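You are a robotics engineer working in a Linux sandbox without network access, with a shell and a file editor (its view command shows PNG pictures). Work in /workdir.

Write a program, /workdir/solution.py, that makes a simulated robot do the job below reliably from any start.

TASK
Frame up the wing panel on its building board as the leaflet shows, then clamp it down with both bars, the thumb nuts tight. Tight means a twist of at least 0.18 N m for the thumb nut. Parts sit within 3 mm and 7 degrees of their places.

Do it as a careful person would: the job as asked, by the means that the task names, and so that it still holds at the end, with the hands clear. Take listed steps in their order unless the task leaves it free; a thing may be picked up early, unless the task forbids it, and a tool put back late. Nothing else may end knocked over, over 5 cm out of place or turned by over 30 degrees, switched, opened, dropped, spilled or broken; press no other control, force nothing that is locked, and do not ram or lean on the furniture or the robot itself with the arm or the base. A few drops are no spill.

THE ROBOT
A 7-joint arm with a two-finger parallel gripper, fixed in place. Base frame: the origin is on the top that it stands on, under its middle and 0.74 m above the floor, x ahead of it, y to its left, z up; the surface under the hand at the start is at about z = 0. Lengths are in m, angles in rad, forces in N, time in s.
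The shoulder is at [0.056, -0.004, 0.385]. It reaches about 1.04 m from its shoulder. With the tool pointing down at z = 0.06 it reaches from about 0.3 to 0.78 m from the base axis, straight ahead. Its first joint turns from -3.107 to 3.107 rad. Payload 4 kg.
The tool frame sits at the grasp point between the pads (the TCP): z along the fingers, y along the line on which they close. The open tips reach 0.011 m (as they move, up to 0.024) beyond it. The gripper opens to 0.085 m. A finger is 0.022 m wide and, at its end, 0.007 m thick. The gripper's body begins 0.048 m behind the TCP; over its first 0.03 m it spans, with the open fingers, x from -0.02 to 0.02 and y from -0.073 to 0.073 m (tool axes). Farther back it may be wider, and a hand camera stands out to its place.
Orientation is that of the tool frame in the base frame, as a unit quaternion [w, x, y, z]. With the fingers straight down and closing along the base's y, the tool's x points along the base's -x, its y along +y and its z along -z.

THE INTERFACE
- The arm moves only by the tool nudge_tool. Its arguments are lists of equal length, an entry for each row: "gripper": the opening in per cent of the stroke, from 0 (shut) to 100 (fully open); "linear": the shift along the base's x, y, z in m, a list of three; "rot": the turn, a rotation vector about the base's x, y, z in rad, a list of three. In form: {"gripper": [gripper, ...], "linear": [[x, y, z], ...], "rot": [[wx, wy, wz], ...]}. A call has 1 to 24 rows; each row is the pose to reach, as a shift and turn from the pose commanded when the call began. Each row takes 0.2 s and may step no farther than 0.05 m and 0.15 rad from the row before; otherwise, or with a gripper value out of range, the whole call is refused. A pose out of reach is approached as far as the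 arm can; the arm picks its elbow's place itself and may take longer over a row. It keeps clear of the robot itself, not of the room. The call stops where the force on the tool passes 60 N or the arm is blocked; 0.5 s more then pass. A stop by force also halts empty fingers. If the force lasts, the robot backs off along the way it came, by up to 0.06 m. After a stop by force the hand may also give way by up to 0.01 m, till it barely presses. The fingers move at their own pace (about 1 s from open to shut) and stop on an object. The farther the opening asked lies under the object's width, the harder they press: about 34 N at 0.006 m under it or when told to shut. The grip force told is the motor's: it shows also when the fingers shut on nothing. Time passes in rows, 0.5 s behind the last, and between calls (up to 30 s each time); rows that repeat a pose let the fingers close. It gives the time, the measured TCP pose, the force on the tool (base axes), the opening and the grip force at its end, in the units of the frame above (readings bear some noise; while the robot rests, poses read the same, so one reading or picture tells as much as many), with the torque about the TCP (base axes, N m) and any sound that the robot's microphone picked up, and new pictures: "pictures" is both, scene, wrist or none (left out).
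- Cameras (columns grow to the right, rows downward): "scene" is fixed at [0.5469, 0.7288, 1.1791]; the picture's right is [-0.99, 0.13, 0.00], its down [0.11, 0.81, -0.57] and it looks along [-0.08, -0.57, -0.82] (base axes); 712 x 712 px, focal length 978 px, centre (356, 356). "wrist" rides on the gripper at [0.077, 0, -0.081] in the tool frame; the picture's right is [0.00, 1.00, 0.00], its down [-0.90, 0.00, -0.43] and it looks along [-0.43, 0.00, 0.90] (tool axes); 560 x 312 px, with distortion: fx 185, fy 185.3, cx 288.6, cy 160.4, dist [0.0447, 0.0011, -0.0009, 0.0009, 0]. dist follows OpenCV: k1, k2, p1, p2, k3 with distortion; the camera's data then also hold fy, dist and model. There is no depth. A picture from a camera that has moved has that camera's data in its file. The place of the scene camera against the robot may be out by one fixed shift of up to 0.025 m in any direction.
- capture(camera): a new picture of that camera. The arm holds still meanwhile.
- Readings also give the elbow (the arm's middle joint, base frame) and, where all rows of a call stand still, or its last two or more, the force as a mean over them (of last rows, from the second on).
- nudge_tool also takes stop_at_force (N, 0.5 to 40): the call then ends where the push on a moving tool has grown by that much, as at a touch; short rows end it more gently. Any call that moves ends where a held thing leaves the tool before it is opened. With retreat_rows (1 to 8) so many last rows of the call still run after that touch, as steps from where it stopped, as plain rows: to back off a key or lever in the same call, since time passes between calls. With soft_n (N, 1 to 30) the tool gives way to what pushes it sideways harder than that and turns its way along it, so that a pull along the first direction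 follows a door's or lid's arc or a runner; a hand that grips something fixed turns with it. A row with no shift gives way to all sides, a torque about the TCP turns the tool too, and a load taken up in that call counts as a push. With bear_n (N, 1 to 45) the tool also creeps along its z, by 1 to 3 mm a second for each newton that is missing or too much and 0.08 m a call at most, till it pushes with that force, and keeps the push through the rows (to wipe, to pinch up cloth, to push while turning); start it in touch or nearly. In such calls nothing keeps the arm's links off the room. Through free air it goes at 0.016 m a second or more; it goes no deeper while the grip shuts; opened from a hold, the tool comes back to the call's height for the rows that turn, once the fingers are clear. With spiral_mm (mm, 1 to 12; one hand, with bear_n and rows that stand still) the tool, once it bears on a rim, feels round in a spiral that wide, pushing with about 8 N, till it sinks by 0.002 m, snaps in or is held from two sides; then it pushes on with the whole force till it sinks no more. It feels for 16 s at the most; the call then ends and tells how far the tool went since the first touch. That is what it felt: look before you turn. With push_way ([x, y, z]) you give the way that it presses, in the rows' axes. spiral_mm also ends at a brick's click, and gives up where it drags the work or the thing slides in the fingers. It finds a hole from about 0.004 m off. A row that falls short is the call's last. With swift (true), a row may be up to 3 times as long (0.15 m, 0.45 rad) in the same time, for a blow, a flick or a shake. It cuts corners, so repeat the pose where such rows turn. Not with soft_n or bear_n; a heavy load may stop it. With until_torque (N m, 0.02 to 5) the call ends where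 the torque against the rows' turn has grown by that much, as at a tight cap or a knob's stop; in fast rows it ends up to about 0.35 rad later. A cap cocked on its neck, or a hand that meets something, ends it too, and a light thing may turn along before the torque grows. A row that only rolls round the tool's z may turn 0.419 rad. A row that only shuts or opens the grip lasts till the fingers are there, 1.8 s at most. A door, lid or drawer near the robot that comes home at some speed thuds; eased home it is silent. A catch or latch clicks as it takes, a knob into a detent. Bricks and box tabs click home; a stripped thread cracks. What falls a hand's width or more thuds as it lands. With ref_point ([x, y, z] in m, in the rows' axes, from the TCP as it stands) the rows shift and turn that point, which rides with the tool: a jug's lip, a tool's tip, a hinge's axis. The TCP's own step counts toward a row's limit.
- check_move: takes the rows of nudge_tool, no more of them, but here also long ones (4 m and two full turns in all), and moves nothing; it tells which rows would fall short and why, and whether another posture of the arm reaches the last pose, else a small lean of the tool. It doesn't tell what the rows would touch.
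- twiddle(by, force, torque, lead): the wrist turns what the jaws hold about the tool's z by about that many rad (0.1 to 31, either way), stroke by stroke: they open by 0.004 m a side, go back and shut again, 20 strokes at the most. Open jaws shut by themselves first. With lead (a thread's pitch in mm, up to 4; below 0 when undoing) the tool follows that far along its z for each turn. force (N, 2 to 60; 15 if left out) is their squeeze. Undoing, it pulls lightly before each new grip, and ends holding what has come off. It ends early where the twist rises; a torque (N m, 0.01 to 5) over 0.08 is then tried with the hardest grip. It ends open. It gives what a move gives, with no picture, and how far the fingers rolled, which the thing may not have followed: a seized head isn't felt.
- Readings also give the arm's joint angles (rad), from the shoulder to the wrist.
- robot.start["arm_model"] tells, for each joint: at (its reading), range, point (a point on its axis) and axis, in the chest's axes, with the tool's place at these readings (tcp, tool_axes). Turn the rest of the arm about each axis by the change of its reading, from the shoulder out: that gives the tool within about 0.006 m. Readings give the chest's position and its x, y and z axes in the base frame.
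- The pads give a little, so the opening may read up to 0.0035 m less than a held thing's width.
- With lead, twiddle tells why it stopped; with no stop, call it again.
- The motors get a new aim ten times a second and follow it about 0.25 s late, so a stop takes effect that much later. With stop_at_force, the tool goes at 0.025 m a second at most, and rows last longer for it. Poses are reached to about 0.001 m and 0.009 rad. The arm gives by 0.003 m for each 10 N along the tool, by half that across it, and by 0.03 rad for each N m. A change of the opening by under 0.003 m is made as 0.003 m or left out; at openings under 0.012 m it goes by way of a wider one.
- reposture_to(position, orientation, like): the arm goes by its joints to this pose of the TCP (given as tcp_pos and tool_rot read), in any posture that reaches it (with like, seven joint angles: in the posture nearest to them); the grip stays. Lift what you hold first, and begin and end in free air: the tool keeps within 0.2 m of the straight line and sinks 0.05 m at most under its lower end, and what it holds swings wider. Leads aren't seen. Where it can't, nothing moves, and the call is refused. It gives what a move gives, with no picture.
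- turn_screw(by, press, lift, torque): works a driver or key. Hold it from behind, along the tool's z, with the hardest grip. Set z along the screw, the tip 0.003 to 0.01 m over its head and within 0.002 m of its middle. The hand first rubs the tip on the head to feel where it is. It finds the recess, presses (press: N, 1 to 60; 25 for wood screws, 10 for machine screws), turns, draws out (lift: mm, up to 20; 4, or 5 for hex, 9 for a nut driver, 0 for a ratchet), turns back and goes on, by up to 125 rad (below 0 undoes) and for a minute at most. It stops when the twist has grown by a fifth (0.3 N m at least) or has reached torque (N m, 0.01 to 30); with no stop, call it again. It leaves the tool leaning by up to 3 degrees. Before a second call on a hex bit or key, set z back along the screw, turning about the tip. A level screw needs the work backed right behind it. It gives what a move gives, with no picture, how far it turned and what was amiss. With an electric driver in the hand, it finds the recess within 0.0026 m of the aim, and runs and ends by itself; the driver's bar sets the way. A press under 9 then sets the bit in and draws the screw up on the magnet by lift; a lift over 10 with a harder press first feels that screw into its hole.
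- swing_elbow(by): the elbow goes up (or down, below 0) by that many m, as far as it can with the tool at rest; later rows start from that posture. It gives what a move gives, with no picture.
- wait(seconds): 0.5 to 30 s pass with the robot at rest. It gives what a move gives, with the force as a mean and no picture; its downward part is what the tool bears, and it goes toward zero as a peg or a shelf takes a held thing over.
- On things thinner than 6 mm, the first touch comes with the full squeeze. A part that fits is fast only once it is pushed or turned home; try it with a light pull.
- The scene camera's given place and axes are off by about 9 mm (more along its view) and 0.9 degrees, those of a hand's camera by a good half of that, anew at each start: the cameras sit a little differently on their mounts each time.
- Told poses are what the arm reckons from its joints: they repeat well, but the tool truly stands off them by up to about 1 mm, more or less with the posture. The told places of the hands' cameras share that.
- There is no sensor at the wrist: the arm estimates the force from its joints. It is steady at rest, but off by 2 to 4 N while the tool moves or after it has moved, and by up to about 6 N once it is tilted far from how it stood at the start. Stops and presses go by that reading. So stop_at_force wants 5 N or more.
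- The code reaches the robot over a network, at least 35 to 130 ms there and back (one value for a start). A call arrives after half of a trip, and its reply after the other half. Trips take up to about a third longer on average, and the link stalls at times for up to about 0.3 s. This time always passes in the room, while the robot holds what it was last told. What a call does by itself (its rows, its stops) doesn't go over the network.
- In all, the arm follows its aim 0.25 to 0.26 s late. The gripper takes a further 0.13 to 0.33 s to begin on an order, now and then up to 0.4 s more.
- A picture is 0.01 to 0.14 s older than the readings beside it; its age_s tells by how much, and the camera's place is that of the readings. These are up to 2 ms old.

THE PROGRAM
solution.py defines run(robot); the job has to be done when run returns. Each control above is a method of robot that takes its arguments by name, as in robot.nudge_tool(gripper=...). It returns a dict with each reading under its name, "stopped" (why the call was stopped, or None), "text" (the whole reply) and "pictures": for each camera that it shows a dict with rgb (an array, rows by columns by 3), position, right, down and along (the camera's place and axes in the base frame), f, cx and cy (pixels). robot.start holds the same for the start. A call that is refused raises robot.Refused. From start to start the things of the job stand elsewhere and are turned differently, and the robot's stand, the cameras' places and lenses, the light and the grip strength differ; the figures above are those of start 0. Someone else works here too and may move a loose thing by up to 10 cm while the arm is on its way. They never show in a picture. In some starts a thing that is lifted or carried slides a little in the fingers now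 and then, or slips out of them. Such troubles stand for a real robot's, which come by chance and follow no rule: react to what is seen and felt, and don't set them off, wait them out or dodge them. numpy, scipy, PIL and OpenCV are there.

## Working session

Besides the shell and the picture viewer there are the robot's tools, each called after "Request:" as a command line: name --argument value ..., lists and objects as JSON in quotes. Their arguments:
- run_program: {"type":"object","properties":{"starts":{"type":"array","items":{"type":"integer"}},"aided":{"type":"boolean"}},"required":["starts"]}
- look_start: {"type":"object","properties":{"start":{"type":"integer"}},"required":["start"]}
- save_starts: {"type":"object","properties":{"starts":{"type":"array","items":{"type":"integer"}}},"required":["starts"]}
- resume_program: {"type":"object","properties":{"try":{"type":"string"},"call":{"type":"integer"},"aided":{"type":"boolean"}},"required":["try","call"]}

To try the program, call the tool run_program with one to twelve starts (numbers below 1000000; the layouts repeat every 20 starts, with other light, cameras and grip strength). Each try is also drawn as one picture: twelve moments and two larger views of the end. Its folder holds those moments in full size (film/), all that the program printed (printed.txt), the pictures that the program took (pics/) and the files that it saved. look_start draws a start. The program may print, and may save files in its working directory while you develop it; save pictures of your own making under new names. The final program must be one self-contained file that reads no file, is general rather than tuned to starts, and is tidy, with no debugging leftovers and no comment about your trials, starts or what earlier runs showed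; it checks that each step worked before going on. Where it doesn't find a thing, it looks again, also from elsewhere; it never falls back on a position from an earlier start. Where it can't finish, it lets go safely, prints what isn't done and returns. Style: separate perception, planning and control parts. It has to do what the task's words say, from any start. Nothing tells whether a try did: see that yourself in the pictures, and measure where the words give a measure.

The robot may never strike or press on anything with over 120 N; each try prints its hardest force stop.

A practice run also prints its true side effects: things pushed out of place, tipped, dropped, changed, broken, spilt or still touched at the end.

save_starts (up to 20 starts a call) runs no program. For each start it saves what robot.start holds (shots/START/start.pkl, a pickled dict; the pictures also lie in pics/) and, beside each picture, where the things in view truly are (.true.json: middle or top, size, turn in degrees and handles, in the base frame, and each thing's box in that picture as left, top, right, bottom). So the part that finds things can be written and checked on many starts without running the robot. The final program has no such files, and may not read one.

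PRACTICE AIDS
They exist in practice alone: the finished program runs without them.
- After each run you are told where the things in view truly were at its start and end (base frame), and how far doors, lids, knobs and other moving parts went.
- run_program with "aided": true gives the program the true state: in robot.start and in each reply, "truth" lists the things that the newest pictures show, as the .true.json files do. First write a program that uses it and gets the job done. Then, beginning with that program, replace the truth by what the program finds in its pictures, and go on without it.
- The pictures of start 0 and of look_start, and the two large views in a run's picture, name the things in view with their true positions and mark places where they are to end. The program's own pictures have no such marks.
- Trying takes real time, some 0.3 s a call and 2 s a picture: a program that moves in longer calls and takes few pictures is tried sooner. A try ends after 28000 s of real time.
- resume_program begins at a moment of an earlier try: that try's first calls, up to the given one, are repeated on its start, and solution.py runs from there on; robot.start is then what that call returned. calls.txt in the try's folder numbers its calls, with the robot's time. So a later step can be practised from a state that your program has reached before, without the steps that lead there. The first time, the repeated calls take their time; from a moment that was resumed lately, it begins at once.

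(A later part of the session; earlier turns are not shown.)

```bash
cd /workdir; wc -l src/*.py; cat dev/build.sh; cat dev/mk.sh; cat dev/m2.py; cat dev/d7.py
```

```text
   193 src/a_geometry.py
   250 src/b_kit.py
   642 src/c_perception.py
   415 src/d_planning.py
   143 src/e_control.py
   165 src/f_lookout.py
   354 src/g_builder.py
    12 src/h_run.py
  2174 total
#!/bin/bash
cat /workdir/src/[a-z]_*.py > /workdir/dev/wing.py
#!/bin/bash
# usage: mk.sh devfile
cd /workdir/dev; bash build.sh; cat wing.py m2.py $1 > ../solution.py; python -m py_compile ../solution.py

# ---------------- dev ----------------
import re, pickle, os, sys, time, traceback
def _f(x): return '%.1f'%x
np.set_printoptions(formatter={'float':_f},linewidth=200)
LOG=open('log.txt','w'); SHOTS=[]; STATE={}
def say(*a):
    with np.printoptions(formatter={'float':_f},linewidth=200): print(*a,file=LOG,flush=True)
NAMES={'trailing edge':'trailing edge strip','leading edge':'leading edge strip','tip block':'wing tip block'}
def truth_of(part,reading):
    t=reading.get('truth')
    if not t: return None
    t=t['things'] if isinstance(t,dict) else t
    TB=STATE['TB']; L=[(apply(inv(TB),x['centre']),x['yaw']-np.degrees(heading_of(TB[:3,0])),x['tilt']) for x in t if x['name']==NAMES.get(part.kind.name,part.kind.name)]
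    return min(L,key=lambda x:norm(x[0]-part.middle)) if L else None
def vs(part,at=None):
    at=part.pose if at is None else at
    t=truth_of(Part(part.kind,at),STATE.get('cap',{}))
    if t is None or part.kind in(BAR,NUT) and 0: return ''
    return 'true-est [%.1f %.1f %.1f] yaw %.1f tilt %.1f'%(*(t[0]-at[:3,3])*1000,(t[1]-np.degrees(heading_of(at[:3,0]))+90)%180-90,t[2])
def tw(m): 
    t=twist_of(m); return np.r_[t[:3]*1000,np.degrees(t[3:])]
def wrap(cls,name,after):
    f=getattr(cls,name) if cls else globals()[name]
    def g(*a,**k):
        r=f(*a,**k); after(r,*a,**k); return r
    setattr(cls,name,g) if cls else globals().__setitem__(name,g)
def brief(r): return ' | '.join(l for l in r['text'].split(chr(10)) if not re.match('(time_s|tool_rot|joint|elbow|chest|grasp_f|truth|truly)',l))[:600]
class Spy:
    def __init__(s,r): s.r=r; s.start=r.start; s.Refused=r.Refused; s.n=0
    def __getattr__(s,n):
        def f(**k):
            r=getattr(s.r,n)(**k); s.n+=1; STATE['n']=s.n
            if n=='capture': STATE['cap']=r
            elif r['stopped'] and 'stop_at_force' not in k or n in('twiddle','reposture_to'): say('   !',n,r['stopped'],brief(r) if n=='twiddle' else '')
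            return r
        return f
def spy(B):
    def shot(r,*a,**k): SHOTS.append((STATE.get('tag'),('wrist',*r),STATE['cap'].get('truth'),[(p.kind.name,p.pose) for p in B.lookout.parts]))
    wrap(Arm,'shoot',shot)
    def fitted(r,guess,views,*a,**k):
        who=sys._getframe(2).f_code.co_name
        if who not in('survey','identify','<listcomp>','rest_fit','best_guess','steady_fit','slid_fit','refit','held','review') and sys._getframe(3).f_code.co_name!='survey': say('   fit',who,'#%d'%(len(SHOTS)-1),'%.2f %d'%(r.support,r.matches),tw(inv(guess.pose)@r.part.pose),vs(r.part))
    def fitted2(r,g): say('   fit locate','#%d'%(len(SHOTS)-1),'%.2f %d'%(r.support,r.matches),tw(r.part.pose),'stance',[s is r.part.stance for s in g.kind.stances].index(True),vs(r.part))
    wrap(None,'fit_part',fitted); wrap(None,'refit',lambda r,g,*a: (fitted2(r,g)))
    wrap(Arm,'touch',lambda r,a,goal,*x,**k: say('   touch',(a.tool-goal)[:3,3]*1000,np.array(a.reading['force']),'stop' if a.reading['stopped'] else '','call',STATE['n']))
    wrap(Arm,'settle_at',lambda r,a,goal: say('   settled',tw(pose(-goal[:3,3])@a.tool@inv(goal)@pose(goal[:3,3]))))
    wrap(Workspace,'grasp',lambda r,s,p,*a,**k: say('   grasp',p.middle*1000,None if r[0] is None else np.r_[r[0].grip[:3,3]*1000,np.degrees(heading_and_tilt(r[0].pick)[0]),np.degrees(heading_and_tilt(r[0].pick)[1][:2]),r[0].bite.opening*1000,r[0].bite.cost]))
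    wrap(None,'misfit',lambda r,p,s: sys._getframe(2).f_code.co_name=='holding' or say('   misfit %.1f x'%(r*3),tw(inv(s.pose)@p.pose),'| seat',vs(p,s.pose)))
    wrap(Lookout,'search',lambda r,*a: say('   SEARCH',tw(r.pose)))
    wrap(Arm,'set_opening',lambda r,a,o: o==0 and say('   shut %.1f'%(a.width*1000)))
    wrap(Lookout,'clearings',lambda r,*a: say('   CLEARING',r[0][:2,3]*1000,len(r)))
    wrap(Workspace,'drags',lambda r,w,p,o: say('   DRAG balks',p.balks,*[(x[0][:3,3]*1000,x[1][:2]*1000) for x in r]))
    wrap(Arm,'travel',lambda r,a,g,*x: g[2,3]>0.24 and g[2,2]>0 and (say('   ramp joints',np.degrees(a.joints),'t',a.reading['time_s'])))
    wrap(Builder,'held',lambda r,b,p,g: say('   held #%d'%(len(SHOTS)-1),tw(g@inv(r)),vs(p,b.arm.tool@inv(r))))
    for n in ('stand_up','prop','tumble','topple','drag','lay_out'):
        def ann(n,f):
            def g(b,p): 
                k=len(SHOTS)
                try: return f(b,p)
                except NoGrasp: k=None; raise
                finally: k is None or say('   WAY',n)
            return g
        setattr(Builder,n,ann(n,getattr(Builder,n)))
    ini=Setback.__init__
    def dropped(s,*a): ini(s,*a); say('   DROPPED',*a,'call',STATE.get('n'))
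    Setback.__init__=dropped
    f=Builder.install
    def install(s,seat):
        i=SEATS.index(seat); STATE['tag']=i; dump(B,'state%d.pkl'%i); say(i,seat.kind.name,'call',STATE.get('n'),'t',s.arm.reading['time_s']); f(s,seat)
    Builder.install=install
def dump(B,name):
    c=B.arm.calibration
    pickle.dump(dict(cal={k:v for k,v in c.__dict__.items() if k!='chain'},leaflet=B.arm.space.leaflet,home=STATE.get('home'),parts=[(p.kind.name,p.pose,p in B.seated.values()) for p in B.lookout.parts],aim=B.arm.aim,opening=B.arm.opening,start={k:v for k,v in STATE['start'].items() if k not in('pictures','truth')},TB=STATE['TB'],n=STATE.get('n')),open(name,'wb'))
def restore(B,name):
    d=pickle.load(open(name,'rb')); K={s.kind.name:s.kind for s in SEATS}; a=B.arm
    a.chain=Chain(d['start']); a.calibration=Calibration(a.chain,None); a.calibration.__dict__.update(d['cal']); a.space=Workspace(a.chain,a.calibration.board,d['leaflet'])
    a.aim,a.opening=d['aim'],d['opening']; STATE.update(TB=d['TB'],start=d['start'])
    B.arm.opening=round(B.arm.width,3)
    for n,p,s in d['parts']:
        B.lookout.parts.append(Part(K[n],p)); s and B.seated.__setitem__(min(SEATS,key=lambda q:norm(q.middle-p[:3,3])+(q.kind is not K[n])),B.lookout.parts[-1])
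    STATE['home']=d['home']; a.space.plates,a.space.rails=racks_under([Part(K[n],p) for n,p in d['home']])
    S=pickle.load(open(os.path.dirname(name)+'/shots.pkl','rb'))
    S=[s for s in S if s[0] is None]; SHOTS.extend(S)
    B.lookout.table_views=[View(Shot(*s[1][1:]),a.calibration) for s in S if s[1][0]=='wrist'][:27]
def run(robot):
    robot=Spy(robot); B=Builder(robot); spy(B); STATE['start']=robot.start; first=0
    try:
        num=int(re.search(r'start(\d+)',os.getcwd()).group(1))
        if RESUME: run_,name,first=RESUME[num]; restore(B,'/workdir/runs/%s_start%d/state%s.pkl'%(run_,num,name))
        else:
            B.lookout.survey(); sys.path.insert(0,'/workdir/dev'); cal=robot.start.get('truth') and __import__('cal')
            STATE['TB']=cal.Wof(num%20)@pose([0.0042,-0.1731,0]) if robot.start.get('truth') else B.arm.calibration.board
            STATE['home']=[(p.kind.name,p.pose) for p in B.lookout.parts]
            say('found',len(B.lookout.parts),'leaflet',np.array(B.arm.space.leaflet)*1000,'board',tw(inv(STATE['TB'])@B.arm.calibration.board))
        DEV(B,first)
    except Exception as e:
        say(''.join(traceback.format_tb(e.__traceback__)[-4:]),repr(e)); print('FAILED at',STATE.get('tag'),repr(e))
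    finally:
        pickle.dump(SHOTS,open('shots.pkl','wb'))
        if B.arm.space: STATE.setdefault('TB',np.eye(4)); dump(B,'stateend.pkl')
RESUME=None
def DEV(B,first):
    t0=time.time(); f=Arm._take
    def guard(*a):
        if time.time()-t0>3000: raise RuntimeError('wall clock')
        return f(*a)
    Arm._take=guard
    for seat in SEATS[first:]:
        try: B.install(seat)
        except (Trouble,B.arm.robot.Refused) as e:
            say(''.join(traceback.format_tb(e.__traceback__)[-3:]),'GAVEUP',repr(e)); print('GAVE UP',STATE['tag'],repr(e)); dump(B,'statefail%d.pkl'%STATE['tag']); B.let_go(); return
    say('20 review'); STATE['tag']=20
    wrap(None,'rest_fit',lambda r,g,*x: say('   review',g.kind.name,'%.2f %d'%(r.support,r.matches),tw(inv(g.pose)@r.part.pose),vs(g)))
    B.review(); print('seated',len(B.seated),'t',B.arm.reading['time_s'])
```

```bash
cd /workdir; cat src/d_planning.py
```

```text
# ======================================================================================
# Planning
# ======================================================================================

class Chain:
    """The arm's kinematics, in the base frame."""

    def __init__(self, start):
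        model, chest = start["arm_model"], np.array(start["chest position"])
        self.home = np.array(model["at"])
        self.points, self.axes = np.array(model["point"]) + chest, unit(np.array(model["axis"]))
        self.limits = np.array(model["range"])
        self.tool = pose_from_axes(model["tcp"] + chest, model["tool_axes"])
        self.shoulder = np.r_[self.points[0, :2], self.points[1, 2]]

    def forward(self, joints):
        """The tool's pose, and its motion for a turn of each joint."""
        link, points, axes = np.eye(4), [], []
        for point, axis, angle in zip(self.points, self.axes, joints - self.home):
            points.append(apply(link, point))
            axes.append(link[:3, :3] @ axis)
            link = link @ pose(point, axis * angle) @ pose(-point)
        tool = link @ self.tool
        return tool, np.vstack([np.cross(axes, tool[:3, 3] - points).T, np.transpose(axes)])

    def posture(self, goal):
        """Joint angles with the elbow up that bring the tool to a pose, or None."""
        bearing = heading_of(apply(goal, WRIST) - self.shoulder)
        heading, tilt = heading_and_tilt(goal)
        joints = np.array([bearing, 0.8, 0, 1.8, 0, 0.6 - norm(tilt), wrapped(heading - bearing)])
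        for _ in range(80):
            tool, slopes = self.forward(joints)
            miss = np.r_[goal[:3, 3] - tool[:3, 3], turn_of(goal @ inv(tool))]
            if norm(miss) < 1e-3:
                return joints
            step = slopes.T @ np.linalg.solve(slopes @ slopes.T + 1e-4 * np.eye(6), miss)
            joints = np.clip(joints + step / max(1, norm(step) / 0.4), *(self.limits.T * 0.98))
        return None


def misfit(part, seat):
    """How far a part is from a seat, as a share of what is allowed."""
    kind = part.kind
    if kind is NUT:
        return max(norm(part.middle - seat.middle) / SEAT_PLAY,
                   np.arccos(min(part.pose[2, 2], 1)) / SEAT_TURN)
    offsets = [inv(seat.pose) @ part.pose @ twin for twin in kind.symmetries]
    return min(max(norm(apply(offset, kind.ends) - kind.ends, axis=1).max() / SEAT_PLAY,
                   norm(offset[:3, 3]) / (0.75 * SEAT_PLAY), norm(turn_of(offset)) / SEAT_TURN)
               for offset in offsets)


def lies_askew(part, seat):
    """Whether a part has to be stood up before it can go to its seat.

    The pads do not square a tilted nut, and a tilted tip block rolls out of its shallow hold unless
    it hangs on its tenons.
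    """
    return (part.kind in (NUT, TIP_BLOCK) and part.pose[2, 2] < np.cos(10 * DEG)
            and norm((part.middle - seat.middle) * FLAT) > SEAT_PLAY)


def grip_on(stance, spot, heading, lean):
    """The tool's pose on a part in a stance: the pads down to a spot, leaning along themselves."""
    depth = stance.height / 2 - spot[2]
    sine, cosine = abs(np.sin(lean)) + 1e-9, np.cos(lean)
    inset = (min(depth / sine, FINGER_WIDTH) * cosine - depth * sine / cosine) / 2
    low_side = -X if lean > 0 else X
    corner = tool_pose(spot, heading) @ pose(inset * low_side, lean * Y)
    return corner @ pose(-FINGER_WIDTH / 2 * low_side - tip_reach(stance.width) * Z)


def showing(seat, grip):
    """A pose near a seat in which the camera sees the held part's near end against plain ground."""
    kind = seat.kind
    at = pose((60 * MM if kind is TIP_BLOCK else -10 * MM * np.sign(seat.middle[0]), 0, 45 * MM))
    at = at @ seat.pose
    if kind in RIBS:
        eye = apply(at @ grip, EYE)
        end = min(apply(at, kind.ends), key=lambda end: norm(end - eye))
        behind = end + (end - eye) * (end[2] - 24 * MM) / (eye[2] - end[2])
        at = pose((np.sign(end[1]) * 41 * MM - behind[1]) * Y) @ at
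    return at @ grip


# A place for the pads on a part: the frame that the hand is square to, the fingertips' spot and the
# hand's heading in it, the opening to come with, and how awkward the place is.
Bite = namedtuple("Bite", "frame spot heading opening cost")
# grip is the tool's pose in the frame of the held part; pick is its pose as the fingers shut.
Grasp = namedtuple("Grasp", "grip pick bite")


class NoGrasp(Trouble):
    """The part cannot be taken from where it lies."""


# How far the pads may be from their usual place on a part: slides along it, the most skew across
# it, and leans along it.
Leeway = namedtuple("Leeway", "slides skew leans", defaults=[np.arange(-50, 51, 2.5)])
EXACT = Leeway(both_ways(0, 3, 6, 12, 24, 38), 9)
LOOSE = Leeway(EXACT.slides + both_ways(18, 30, 44, 60, 100, 140, 156, 168), 72)
COARSE = Leeway(both_ways(0, 24, 44, 168), 9, both_ways(0, 10, 20, 35, 50))
LEANING = Leeway([0], 9, both_ways(40, 50))
# Pads that take a flat rib by its edges keep hold of it only near its nose.
RIB_NOSE = Leeway([-20, -25, -30, -35], 20)


class Clutter:
    """What stands round a part, and where that leaves the fingers room."""

    SPARES = np.array([11, 7, 4]) * MM

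    def __init__(self, plates, obstacles, others):
        self.ground = Solids(TABLE + BOARD[:1] + plates)
        self.things = Solids(BOARD[1:] + obstacles + solids_of(others))
        self.all = Solids(BOARD + plates + obstacles + solids_of(others))
        self.parts = Solids(BOARD[1:2] + solids_of(others))

    def admits(self, tool, opening):
        opening = round(opening, 3)
        fingers = finger_prisms(opening)
        return (self.things.gap(fingers, tool) > 0.3 * MM and self.ground.gap(fingers, tool) > -2 * MM
                and self.parts.gap(jaw_prisms(opening), tool) > 0)

    @staticmethod
    def places(part, stance, leeway):
        """The hand's headings on a part, slides along it, and skews to it.

        Skewed pads turn a part square to themselves, unless they near the diagonal of its section.
        """
        kind, level = part.kind, part.pose @ stance.turn
        is_round = kind is NUT and stance.width > stance.height
        headings = heading_of(kind.axis) + np.arange(0, 180, 15 if is_round else 180) * DEG
        tipped = np.arctan2(level[2, :3] @ np.cross(Z, kind.axis), level[2, 2]) / DEG
        most = np.clip(79 - np.arctan2(stance.width, stance.height) / DEG, 20, None)
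        skews = np.r_[both_ways(0, 3, 6, 9), -np.sign(tipped) * np.arange(
            12, min(abs(tipped) + 3, most, leeway.skew + 1), 3)]
        slides = np.array([0] if kind is NUT else leeway.slides)
        return itertools.product(headings, slides * MM, skews * DEG)

    @staticmethod
    def spans(kind, stance, slide, skew, leeway):
        """Spots for the fingertips at a place on a part, the deepest first, and the width there."""
        spot = stance.hold + slide * kind.axis
        if abs(spot @ kind.axis) > kind.length / 2 - 6 * MM:
            return
        if stance is kind.upright and abs(skew) < 10 * DEG:
            if spot[2] > 0 and leeway is not EXACT:
                yield spot * FLAT - stance.height / 2 * Z, stance.width
            yield spot, stance.width
            return
        points = apply(inv(stance.turn @ pose(turn=skew * kind.axis)), kind.points)
        section = points[np.abs((points - spot) @ kind.axis) < FINGER_WIDTH / 2]
        low, size = section.min(axis=0), np.ptp(section, axis=0)
        spot[kind.across] = (low + size / 2)[kind.across]
        for rise in (0, size[2] / 3) if abs(skew) < 30 * DEG else (MM,):
            yield np.r_[spot[:2], low[2] - MM + rise], size[kind.across]

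    def bites(self, part, stance, leeway):
        """The places where the pads have room to take a part by the sides it has in a stance."""
        kind = part.kind
        favourite = (0, 0, 24, -24)[part.balks % 4] * MM
        for heading, slide, skew in self.places(part, stance, leeway):
            frame = part.pose @ stance.turn @ pose(turn=skew * kind.axis)
            if frame[2, 2] < np.cos((100 if kind is NUT else 58) * DEG):
                continue
            for rank, (spot, width) in enumerate(self.spans(kind, stance, slide, skew, leeway)):
                point = apply(frame, spot)
                spot[2] += np.clip(self.ground.top_at(point) - MM - point[2], 0, stance.height / 2)
                tool = frame @ grip_on(stance, spot, heading, 0)
                if self.admits(tool, width + self.SPARES[-1]):
                    spare = next(spare for spare in self.SPARES if self.admits(tool, width + spare))
                    cost = abs(slide - favourite) / MM + 10 * rank + 5 * abs(skew) / DEG
                    yield Bite(frame, spot, heading, width + spare, cost)

    def clears_hand(self, tool):
        return min(solids.gap(HAND_BODY, tool) for solids in (self.ground, self.things)) > 3 * MM

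    def has_room(self, part):
        return any(self.bites(part, part.stance, EXACT))


class Workspace:
    """Which poses the hand can take over the table, and the ways between them."""

    SPAN = 0.256, 0.725
    ROLL, BEND = 2.6, 110 * DEG
    TRAVEL_HEIGHT, APPROACH = 0.1, 0.03
    HUB = 0.08 * Y
    SIGHT = np.array([-np.sin(10 * DEG), 0, np.cos(10 * DEG)])

    def __init__(self, chain, board, leaflet):
        self.shoulder = apply(inv(board), chain.shoulder)
        self.upper_arm, self.forearm = norm(np.diff(chain.points[1::2], axis=0), axis=1)
        self.leaflet, self.plates, self.rails = leaflet, [], []
        self.fixtures = Solids(placed(ROBOT_STAND, inv(board)) + backdrop(*leaflet))

    def clutter(self, others):
        return Clutter(self.plates, self.rails + backdrop(*self.leaflet), others)

    def is_on_table(self, point):
        foot, end = self.leaflet
        return point[1] < foot - 5 * MM or point[0] > end

    def stretch(self, tool):
        """The wrist's distance and bearing from the shoulder, and the hand's roll on the arm."""
        wrist = apply(tool, WRIST) - self.shoulder
        bearing = heading_of(wrist)
        return norm(wrist), bearing, wrapped(heading_and_tilt(tool)[0] - bearing)

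    def reaches(self, tool):
        """Whether the arm gets to a pose without over-stretching, or over-turning its wrist."""
        span, bearing, roll = self.stretch(tool)
        if not self.SPAN[0] < span < self.SPAN[1] or abs(roll) > self.ROLL:
            return False
        droop = np.arccos((self.forearm ** 2 + span ** 2 - self.upper_arm ** 2) / (2 * self.forearm * span))
        pitch = np.arcsin((apply(tool, WRIST) - self.shoulder)[2] / span) - droop
        forearm = np.cos(pitch) * direction(bearing) + np.sin(pitch) * Z
        return forearm @ tool[:3, 2] > np.cos(self.BEND)

    def is_clear(self, tool, opening, margin):
        return self.fixtures.gap(HAND_BODY + finger_prisms(opening), tool) > margin

    def viewpoint(self, target, heading, tilt, distance):
        """A pose that looks at a target, as near to a heading and tilt as the arm can, or None."""
        outward = np.cross(-Z, direction(heading_of(target - self.shoulder)))
        options = itertools.product(np.arange(-40, 66, 5), np.arange(-150, 181, 30), (0, 0.04, 0.1))
        for lean, turn, back in sorted(options, key=lambda o: abs(o[0]) + abs(o[1]) / 4 + 300 * o[2]):
            tool = tool_pose(target, heading + turn * DEG, tilt + lean * DEG * outward)
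            tool = tool @ pose(-EYE - (distance + back) * self.SIGHT)
            if (tool[2, 3] > self.TRAVEL_HEIGHT and self.reaches(tool)
                    and self.is_clear(tool, STROKE, 18 * MM)):
                return tool
        return None

    def unfolded(self, tool, least_span=SPAN[0]):
        """A pose moved outward, if need be, to where the wrist is so far from the shoulder."""
        wrist = apply(tool, WRIST) - self.shoulder
        missing = np.sqrt(max(least_span ** 2 - wrist[2] ** 2, 0)) - norm(wrist[:2])
        return pose(max(missing, 0) * direction(heading_of(wrist))) @ tool

    def sweep(self, start, goal, last_joint):
        """Poses from start to goal: straight, unless that would fold or wind up the arm."""
        (span, bearing, roll), (end_span, end_bearing, end_roll) = map(self.stretch, (start, goal))
        (heading, tilt), (_, end_tilt) = map(heading_and_tilt, (start, goal))
        if abs(roll) > self.ROLL - 0.4 and abs(last_joint) > 1.5:
            roll = last_joint + wrapped(roll - last_joint)
        turn = end_roll - roll + wrapped(end_bearing - bearing)
        shift = goal[:3, 3] - start[:3, 3]
        count = int(max(norm(shift) / 0.036, (abs(turn) + norm(end_tilt - tilt)) / 0.1)) + 1
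        least_span = min(span, end_span, self.SPAN[0] + 0.01)
        poses = []
        for share in np.arange(1, count) / count:
            tool = tool_pose(start[:3, 3] + share * shift, heading + share * turn,
                             tilt + share * (end_tilt - tilt))
            poses.append(self.unfolded(tool, least_span))
        return poses + [goal]

    def hub(self, height, roll=0.0):
        """An easy pose over the board."""
        return tool_pose(self.HUB + height * Z, heading_of(self.HUB - self.shoulder) + roll)

    def route(self, start, goal, opening, last_joint, load=None):
        """Poses that lead up from the start, across and down to the goal.

        The load is a held part, with its pose in the tool's frame.
        """
        def is_clear(tool):
            lowest = min(apply(tool, prism.corners)[:, 2].min() for prism in HAND_BODY)
            return lowest > (STUD_TOP + 8) * MM and self.is_clear(tool, opening, 2 * MM) and (
                load is None or self.fixtures.gap(load.kind.prisms, tool @ load.pose) > 2 * MM)

        for height in self.TRAVEL_HEIGHT + np.arange(0, 0.26, 0.05):
            first, last = (raised(tool, max(height - tool[2, 3], 0)) for tool in (start, goal))
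            hub = self.hub(max(height, last[2, 3]), self.stretch(last)[2])
            direct = self.sweep(first, last, last_joint)
            for across in (direct, self.sweep(first, hub, last_joint) + self.sweep(hub, last, 0)):
                if all(map(is_clear, across[1:])):
                    eased = [raised(start, rise) for rise in (8 * MM, 20 * MM)
                             if start[2, 3] + rise < first[2, 3]]
                    return [*eased, first, *across, goal]
        raise Setback("there is no clear way for the hand")

    def can_work(self, tool, opening, margin):
        """Whether the hand can get to a pose from the free air over it, and back there."""
        tools = [tool] + [moved_to(tool, np.r_[at[:2, 3], self.TRAVEL_HEIGHT])
                          for at in (tool, backed(tool, self.APPROACH))]
        return (all(map(self.reaches, tools))
                and all(self.is_clear(at, round(opening, 3), margin) for at in tools))

    def suits(self, tool, opening, clutter):
        """Whether the hand can work at a pose, with the fingers so far open."""
        return (self.can_work(tool, opening, 3 * MM) and clutter.admits(tool, opening)
                and clutter.clears_hand(tool))

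    def grasps(self, part, stance, clutter, leeway):
        """The grasps that can take a part by the sides it has in a stance, the handiest first."""
        options = []
        for bite in clutter.bites(part, stance, leeway):
            for heading in (bite.heading, bite.heading + np.pi):
                roll = self.stretch(bite.frame @ tool_pose(bite.spot, heading))[2]
                options += [(bite.cost + 4 * abs(roll) + abs(lean), bite, heading, lean)
                            for lean in leeway.leans]
        for _, bite, heading, lean in sorted(options, key=lambda option: option[0]):
            grip = grip_on(stance, bite.spot, heading, lean * DEG)
            if self.suits(bite.frame @ grip, bite.opening, clutter):
                yield Grasp(stance.turn @ grip, bite.frame @ grip, bite)

    def grasp(self, part, stance, others, goals, leeway):
        """A grasp that can take the part and leave it at one of the goals; and that goal."""
        clutter = self.clutter(others)
        for grasp in self.grasps(part, stance, clutter, leeway) if goals else ():
            for goal in goals:
                if self.suits(goal @ grasp.grip, stance.width + 4 * MM, clutter):
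                    return grasp, goal
        raise NoGrasp(f"the {part.kind.name} cannot be taken from where it lies")

    @staticmethod
    def pressers(part):
        """Poses in which the shut fingertips bear on a part, upright or leaning from the leaflet."""
        kind, along = part.kind, unit(part.axis * FLAT)
        top = apply(part.pose, kind.corners * (1 - kind.axis))[:, 2].max()
        tips = np.array([(x, y, tip_reach(0) / MM) for x in (-11, 11) for y in (-7, 7)]) * MM
        for tilt, slide, side, quarters in itertools.product(
                (0, 15, 30), (0, 15, -15, 30, -30), (0, 0.5, -0.5), (0, 2, 1, 3)):
            spot = np.r_[part.middle[:2], top - 1.5 * MM] + slide * MM * part.axis
            spot += side * part.stance.width * np.cross(Z, along)
            tool = tool_pose(spot, heading_of(along) + quarters * np.pi / 2, tilt * DEG * X)
            corners = apply(tool, tips)
            yield pose(spot - corners[corners[:, 2] < corners[:, 2].min() + MM].mean(axis=0)) @ tool

    def drags(self, part, others):
        """Ways to slide a part under the shut fingertips: their pose on it, and a shift.

        The shortest that bring the part to where it can be taken come first.
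        """
        kind, clutter = part.kind, self.clutter(others)
        tightest = min(clutter.all.gap(kind.prisms, part.pose), 0) - MM
        along = unit(part.axis * FLAT)

        def can_press(tool):
            return clutter.all.gap(finger_prisms(0), tool) > MM / 2 and self.can_work(tool, 0, 3 * MM)

        pressers, options = list(filter(can_press, self.pressers(part))), []
        for way in (np.cross(Z, along), np.cross(along, Z), along, -along):
            free, roomy, option = pressers, 0, None
            for shift in np.outer(np.r_[3:30:3, 30:160:6], way * MM):
                moved = Part(kind, pose(shift) @ part.pose)
                free = list(itertools.dropwhile(lambda tool: not can_press(pose(shift) @ tool), free))
                if roomy == 3 or not free or clutter.all.gap(kind.prisms, moved.pose) < tightest:
                    break
                roomy += any(self.grasps(moved, moved.stance, clutter, COARSE))
                option = (-roomy, norm(shift) if roomy else -norm(shift)), free[0], shift
            options += [option] if option else []
        return [option[1:] for option in sorted(options, key=lambda option: option[0])]

    def clearings(self, kind, others):
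        """Spots on the table, in easy reach, where a part can lie: frames with x along it.

        A long part lies along the board. A short one lies across the arm, which can then take it
        either way round.
        """
        things = self.clutter(others).all
        room = [box((-kind.length / 2 / MM, kind.length / 2 / MM), (-15, 15), (1, 60))]
        points = ground_grid((0.05, 0.04), (0.45, 0.21), 35 * MM).reshape(-1, 3)
        for point in sorted(points, key=lambda point: abs(norm((point - self.shoulder)[:2]) - 0.45)):
            bearing = heading_of(point - self.shoulder)
            spot = pose(point, (0 if kind.is_long else bearing + np.pi / 2) * Z)
            tools = [tool_pose(point, heading_of(way * spot[:3, 0])) for way in (1, -1)]
            if (min(things.gap(room, spot), self.fixtures.gap(room, spot)) > 20 * MM
                    and any(self.can_work(tool, STROKE, 10 * MM) for tool in tools)):
                yield spot

    def props(self, part, others):
        """Poses for a part on its side in which a finger can get under it, the handiest first.

        A rib has its nose on the board's near edge, and a spar lies across the combs. Other strips
        lie along that edge, stand out over one end of the board, and must not roll toward the edge.
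        """
        kind, stance, length = part.kind, part.stance, part.kind.length / MM
        if kind in RIBS:
            places = [(x, BOARD_Y[0] - 30, BOARD_TOP, 180) for x in range(-190, 191, 20)]
        elif kind in SPARS:
            places = [(np.mean(POST_STATIONS), 41, COMB_TOP, yaw) for yaw in (0, 180)]
        else:
            y = PIN_Y - (COLLAR_WIDTH + stance.width / MM) / 2 - 1.2
            section = apply(inv(stance.turn), kind.corners - kind.balance)
            base = section[section[:, 2] < section[:, 2].min() + 0.1 * MM, 1]
            places = [(x, y, BOARD_TOP, yaw) for yaw, way in ((0, 1), (180, -1))
                      if (way * base).min() < -2 * MM
                      for x in np.add(BOARD_X, np.array([1, -1]) * (length / 2 - 45))]
        rests = [pose(np.array(place) * MM + stance.height / 2 * Z, yaw * DEG * Z) @ inv(stance.turn)
                 for *place, yaw in places]
        things, clutter = Solids(placed(POSTS) + solids_of(others)), self.clutter(others)
        options = []
        for rest in sorted(rests, key=lambda at: abs(norm(at[:3, 3] - self.shoulder) - 0.6)):
            if (len(options) < 4 and things.gap(kind.prisms, rest) > (15 * MM if kind in RIBS else 0)
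                    and self.fixtures.gap(kind.prisms, rest) > 15 * MM):
                grasps = self.grasps(Part(kind, rest), kind.upright, clutter, LOOSE)
                options += [(grasp.bite.cost // 20, rest) for grasp in itertools.islice(grasps, 1)]
        return [rest for _, rest in sorted(options, key=lambda option: option[0])]

    def ramp(self, upper_side, slope):
        """Two poses high over the table: one pointing down, and one with the fingers sloping up.

        In the second, the pad on the given side of the tool's y lies over the other one.
        """
        bearing = np.arcsin(-self.shoulder[1] / 0.77)
        bearing = np.pi - bearing if self.shoulder[0] > 0 else bearing
        outward, foot = direction(bearing), self.shoulder * FLAT
        heading = bearing + upper_side * np.pi / 2
        tilt = (np.pi / 2 + slope) * np.cross(-Z, outward)
        return (tool_pose(foot + 0.5 * outward + 0.25 * Z, heading),
                tool_pose(foot + 0.77 * outward + 0.33 * Z, heading, tilt))
```

```bash
cd /workdir; cat src/g_builder.py
```

```text
class Builder:
    """Puts the parts in their seats, one by one."""

    HOVER = 24 * MM
    ATTEMPTS, PATIENCE = 20, 3000
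    # Where to aim, across and along a part, each time that it does not go in.
    PROBES = np.array([(0, 0), (0, 1.5), (0, -1.5), (1, 0), (-1, 0), (0, 0), (1.5, 1), (-1.5, -1),
                       (-1.5, 1), (1.5, -1), (0, 3), (0, -3)]) * MM
    TIP_SLIDE, RIB_SLIDE = 6.5 * MM, 8.5 * MM
    THREAD, PITCH, TORQUE = 6.5 * MM, 1.0, 0.3

    def __init__(self, robot):
        self.arm = Arm(robot)
        self.lookout = Lookout(self.arm)
        self.seated, self.tight = {}, set()

    def build(self):
        self.lookout.survey()
        for seat in SEATS:
            self.install(seat)
        self.review()

    def is_done(self, part, seat):
        return misfit(part, seat) < 1 and (seat.kind is not NUT or seat in self.tight)

    def review(self):
        """Looks the panel over once more, and strikes off any part that has left its seat."""
        views = self.lookout.views_of(self.lookout.board_looks())
        for seat, part in list(self.seated.items()):
            fit = rest_fit(part, best_views(part, views, 7), self.lookout.others(part), MM)
            if fit.support < 0.5 or misfit(fit.part, seat) > 2:
                del self.seated[seat]

    def choose(self, seat):
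        """The loose part of the seat's kind to go on with.

        One that lies on the frame comes first, then one that stands ready. Of those that block one
        another, the fallen one is dealt with.
        """
        lookout = self.lookout
        loose = [p for p in lookout.parts if p.kind is seat.kind and p not in self.seated.values()]
        if not loose:
            loose = [lookout.search(seat, lookout.parts)]
            lookout.parts += loose

        def rank(part):
            has_room = self.arm.space.clutter(lookout.others(part)).has_room(part)
            return (not is_over_board(part.middle), not has_room, has_room != (part.pose[2, 2] > 0.95),
                    norm(part.middle - seat.middle))

        return min(loose, key=rank)

    def install(self, seat):
        """Works on a seat until the camera shows a part home in it."""
        probes = itertools.cycle(self.PROBES)
        for _ in range(self.ATTEMPTS):
            if self.arm.reading["time_s"] > self.PATIENCE:
                break
            part = self.choose(seat)
            try:
                self.advance(part, seat, probes)
            except Setback:
                self.let_go()
            self.lookout.locate(part)
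            if self.is_done(part, seat):
                part.pose, self.seated[seat] = seat.pose, part
                return
        raise Trouble(f"the {seat.kind.name} would not go home")

    def advance(self, part, seat, probes):
        """Puts a part in its seat or, if it lies too badly for that, rearranges it."""
        between_combs = POST_STATIONS[0] <= round(seat.middle[0] / MM) <= POST_STATIONS[1]
        put_in = (self.screw_on if seat.kind is NUT else
                  self.slot_in if between_combs else self.start_in)
        if not lies_askew(part, seat):
            with contextlib.suppress(NoGrasp):
                return put_in(part, seat, probes)
        return self.rearrange(part)

    def withdraw(self, opening):
        """Opens the fingers and lifts them clear."""
        self.arm.set_opening(opening)
        self.arm.rise_to(Workspace.TRAVEL_HEIGHT)

    def let_go(self):
        """Sets down whatever the fingers still hold, and lifts them clear."""
        arm = self.arm
        for _ in range(3):
            with contextlib.suppress(Setback):
                if arm.is_holding:
                    arm.touch(raised(arm.tool, tip_reach(0) - arm.tool[2, 3]), 8)
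                self.withdraw(arm.width + 7 * MM if arm.is_holding else arm.opening)
                return

    def take_aim(self, part, pick):
        """The pose for a pick, corrected by a last look at the part from just over it.

        A part that has been found here again and again is trusted even if this look is poor.
        """
        kind, lookout = part.kind, self.lookout
        spread = np.r_[[2 * MM] * 2, 0.3 * MM, [0.2 * DEG] * 2, 2 * MM / max(kind.length, 0.1)]
        spread[kind.along] /= 20 if kind.is_long else 1
        fit = fit_part(part, [lookout.view()], lookout.others(part), spread,
                       axes=part.stance.turn[:3, :3])
        if fit.support >= 0.5 and fit.matches >= 10:
            pick, part.pose = fit.part.pose @ inv(part.pose) @ pick, fit.part.pose
        elif part.balks < 3:
            raise Setback("the part is not where it was")
        return pick

    def pick(self, part, stance, goals, leeway):
        """Takes up a part so that it can go to one of the goals; gives the grip and that goal."""
        arm = self.arm
        grasp, goal = arm.space.grasp(part, stance, self.lookout.others(part), goals, leeway)
        opening = arm.opening = round(grasp.bite.opening, 3)
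        part.balks += 1
        arm.straighten()
        arm.travel(backed(grasp.pick, Workspace.APPROACH))
        pick = self.take_aim(part, grasp.pick)
        arm.settle_at(backed(pick, 0.02))
        if arm.touch(pick) > 2 * MM:
            raise Setback("the fingers met something on the way")
        if stance.height < 4 * MM:
            arm.bottom_out(5 * MM)
        arm.set_opening(0)
        slip = apply(inv(pick), arm.tool[:3, 3])
        if stance is not part.stance and arm.width > stance.width + 2 * MM:
            arm.follow([raised(arm.tool, 8 * MM)], step=3 * MM, settle=3)
        is_square = stance is not part.kind.upright or -4.5 * MM < arm.width - stance.width < 2 * MM
        if not (arm.is_holding and is_square):
            arm.follow([pick], step=3 * MM)
            self.withdraw(opening)
            raise Setback("the fingers did not shut on the part")
        part.balks = 0
        return grasp.grip @ pose((slip[0], 0, slip[2])), goal

    def held(self, part, grip):
        """The grip, with any slide between the pads that the camera shows.

        Gives None for a tip block that has tilted there: it needs a truer aim than that allows.
        """
        arm, kind = self.arm, part.kind
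        view, others = self.lookout.view(), self.lookout.others(part)
        spread = np.r_[0.1 * MM + 3 * MM * kind.axis, [0.02 * DEG] * 3]
        if kind is NUT:
            spread[kind.across] = 3 * MM
        if kind is TIP_BLOCK:
            spread[[kind.across, 5]] = 0.4 * MM, 1.5 * DEG
        fits = [fit_part(Part(kind, arm.tool @ inv(grip)), [view], others, spread, (9, 5, 2.5),
                         slide=slide * MM) for slide in (0, -5, 5)]
        fit = max(fits, key=lambda fit: worth_of(fit) + 0.03 * (fit is fits[0]))
        if kind is TIP_BLOCK and fit.support < 0.8 and part.put_backs < 2:
            return None
        return inv(fit.part.pose) @ arm.tool if fit.matches >= 10 else grip

    @contextlib.contextmanager
    def holding(self, part, goals):
        """Takes a part to just over one of the goals; gives the tool's pose for that goal.

        A short part is first looked at in the fingers. When the block ends, the part is let go.
        """
        arm, kind = self.arm, part.kind
        grip, goal = self.pick(part, kind.upright, goals, EXACT)
        origin = part.pose
        with self.carrying(part, grip) as load:
            arm.travel(raised(goal @ grip, self.HOVER) if kind.is_long else
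                       arm.space.unfolded(showing(Part(kind, goal), grip)), load)
            if not arm.is_holding:
                raise Setback("the fingers are empty")
            true_grip = grip if kind.is_long else self.held(part, grip)
        if true_grip is None:
            part.put_backs += 1
            self.set_down(part, grip, origin)
            raise Setback("the part has tilted in the fingers")
        with self.carrying(part, true_grip):
            yield goal @ true_grip
        self.withdraw(kind.width + 7 * MM)
        if misfit(part, Part(kind, goal)) < 1.5:
            part.pose = goal

    def lower(self, tool, probes, perch, depth=0.0):
        """Lowers the held part, and tries here and there while it perches so high up."""
        arm = self.arm
        along = direction(heading_and_tilt(tool)[0])
        for across_by, along_by in itertools.islice(probes, 5):
            aim = pose(across_by * np.cross(Z, along) + along_by * along) @ tool
            arm.rise_to(aim[2, 3] + self.HOVER - MM, step=8 * MM)
            arm.settle_at(raised(aim, self.HOVER))
            arm.touch(raised(aim, -depth), 12)
            if arm.tool[2, 3] < aim[2, 3] + perch:
                return

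    def slot_in(self, part, seat, probes):
        """Lowers a strip, a rib or a bar to the bottom of its slots, or over its posts."""
        with self.holding(part, [seat.pose @ twin for twin in part.kind.symmetries]) as tool:
            self.lower(tool, probes, (3.5 if part.kind.is_long else 6) * MM, 2 * MM)

    def start_in(self, part, seat, probes):
        """Starts a part in its slots and lets it slide home.

        This is for parts outside the combs, where any pressure would lever the spars out.
        """
        slide = self.TIP_SLIDE if part.kind is TIP_BLOCK else self.RIB_SLIDE
        with self.holding(part, [raised(seat.pose, slide)]) as tool:
            self.lower(tool, [next(probes) / 2], 0)
        part.pose = seat.pose

    def screw_on(self, part, seat, probes):
        """Slips a nut over its stud, down to where the thread takes, and tightens it."""
        start = raised(seat.pose, self.THREAD)
        if norm((part.middle - seat.middle)[:2]) > 3 * MM or part.middle[2] > start[2, 3] + 3 * MM:
            goals = [start @ pose(turn=angle * Z) for angle in np.arange(0, 360, 30) * DEG]
            with self.holding(part, goals) as tool:
                self.lower(tool, probes, 4 * MM)
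        if self.tighten(seat):
            part.pose = seat.pose
            self.tight.add(seat)

    def tighten(self, seat):
        """Turns a nut down until it stands still against the torque; tells whether it got there."""
        arm, opening = self.arm, NUT.width + 9 * MM
        heading = heading_of(seat.middle - arm.space.shoulder)
        tool = seat.pose @ grip_on(NUT.upright, 0 * Z, heading, 0)
        stops = 0
        for _ in range(8):
            arm.opening = opening
            arm.straighten()
            arm.travel(raised(tool, self.HOVER))
            arm.settle_at(tool)
            turned, stopped = arm.twiddle(by=15, lead=self.PITCH, torque=self.TORQUE,
                                          force=40 if stops else 15)
            if arm.width < NUT.width:
                raise Setback("the fingers have lost the nut")
            stops += stopped
            if stops > 3 or stops > 1 and stopped and turned < 1:
                break
        self.withdraw(opening)
        return stops > 1

    def rearrange(self, part):
        """Brings a part that has fallen badly a step nearer to standing upright in the open."""
        kind, stance = part.kind, part.stance
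        if stance is kind.upright:
            ways = []
        elif stance.height > stance.width:
            ways = [self.tumble]
        elif kind is NUT:
            ways = [self.tip_on_edge]
        else:
            ways = [self.prop if kind.height > kind.width else self.topple]
        for way in (self.stand_up, *ways, self.lay_out):
            with contextlib.suppress(NoGrasp):
                return way(part)
        return self.drag(part)

    def berths(self, part, stance, roll=0.0, drop=0.0):
        """Poses for a part in a stance at bare spots; rolled further, and higher up, if asked."""
        kind = part.kind
        rest = pose((stance.height / 2 + drop) * Z, roll * kind.axis) @ inv(stance.turn)
        yaws = np.arange(0, 360, 90 if kind is NUT else 180) + 90 * kind.along
        return [spot @ pose(turn=yaw * DEG * Z) @ rest
                for spot in self.lookout.clearings(part) for yaw in yaws]

    @contextlib.contextmanager
    def carrying(self, part, grip):
        """Gives the held part as a load, and notes where the hand has it when the block ends."""
        try:
            yield Part(part.kind, inv(grip))
        finally:
            part.pose = self.arm.tool @ inv(grip)

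    def set_down(self, part, grip, goal, squares=True):
        """Puts the held part down at a goal; the fingers may shut once more to stand it square."""
        arm = self.arm
        with self.carrying(part, grip) as load:
            arm.travel(raised(goal @ grip, self.HOVER), load)
            arm.touch(raised(goal @ grip, -8 * MM), 8)
        part.pose, opening = goal, arm.width + (9 if arm.is_holding else 40) * MM
        if squares:
            arm.set_opening(opening)
            arm.set_opening(0)
        self.withdraw(opening)

    def stand_up(self, part):
        """Takes a part by its proper sides, however awkwardly, and stands it on a bare spot."""
        upright = part.kind.upright
        self.set_down(part, *self.pick(part, upright, self.berths(part, upright), LOOSE))

    def shift(self, part, goals):
        """Takes a part as it lies, and lays it the same way up at one of the goals."""
        leeway = RIB_NOSE if part.kind in RIBS and part.stance.width > part.stance.height else LOOSE
        self.set_down(part, *self.pick(part, part.stance, goals, leeway), squares=False)

    def lay_out(self, part):
        self.shift(part, self.berths(part, part.stance))

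    def prop(self, part):
        self.shift(part, self.arm.space.props(part, self.lookout.others(part)))

    def tip_on_edge(self, part):
        """Stands an upturned nut on its rim, by taking it at a lean and leaning the other way."""
        goals = self.berths(part, NUT.stances[1]) + self.berths(part, NUT.stances[3])
        self.set_down(part, *self.pick(part, part.stance, goals, LEANING), squares=False)

    def tumble(self, part):
        """Lets a part that stands on edge fall over toward upright, at a bare spot."""
        arm, stance = self.arm, part.stance
        roll = 40 * DEG * np.sign(turn_of(stance.turn) @ part.kind.axis)
        grip, goal = self.pick(part, stance, self.berths(part, stance, roll, 12 * MM), LOOSE)
        with self.carrying(part, grip) as load:
            arm.travel(raised(goal @ grip, self.HOVER), load)
            arm.follow([goal @ grip], step=8 * MM)
        part.pose = moved_to(goal, np.r_[goal[:2, 3], stance.height / 2])
        arm.set_opening(arm.width + 16 * MM)
        arm.follow([backed(goal @ grip, 2 * Workspace.APPROACH)], step=15 * MM)

    def topple(self, part):
        """Turns a flat part a quarter over, by letting it tip on the lower pad of a raised hand.

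        If it cannot be taken squarely and in balance, it is first just laid on a bare spot.
        """
        arm, kind, stance = self.arm, part.kind, part.stance
        grip, goal = self.pick(part, stance, self.berths(part, stance), LOOSE)
        tool = goal @ grip
        if (tool[2, 2] > -0.99 or abs(arm.width - stance.width) > 1.5 * MM
                or abs((grip[:3, 3] - kind.balance) @ kind.axis) > 7 * MM):
            return self.set_down(part, grip, goal, squares=False)
        side = 1 if grip[2, 1] > 0 else -1
        down, sloping = arm.space.ramp(side, np.arctan2(stance.height, stance.width) + 9 * DEG)
        with self.carrying(part, grip) as load:
            arm.travel(down, load)
            arm.travel(sloping)
            arm.set_opening(max(np.hypot(stance.width, stance.height) + 5 * MM, 14 * MM))
            arm.set_opening(0)
            arm.travel(down)
        turned = pose(turn=np.pi / 2 * unit(np.cross(side * tool[:3, 1], Z))) @ goal
        goal = moved_to(turned, np.r_[goal[:2, 3], stance.width / 2])
        return self.set_down(part, inv(goal) @ tool, goal)

    def drag(self, part):
        """Slides a part along under the fingertips, to where there is room to take it."""
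        arm = self.arm
        drags = arm.space.drags(part, self.lookout.others(part))
        if not drags:
            raise Trouble(f"the {part.kind.name} is stuck where the fingers cannot get at it")
        tool, shift = drags[part.balks // 2 % len(drags)]
        part.balks += 1
        arm.opening = 0.0
        arm.travel(raised(tool, self.HOVER))
        arm.touch(raised(tool, -6 * MM), 8)
        arm.follow([pose(shift) @ arm.tool], step=3 * MM, bear_n=6, push_way=[0, 0, -1])
        part.pose = pose(shift) @ part.pose
        self.withdraw(0)
```

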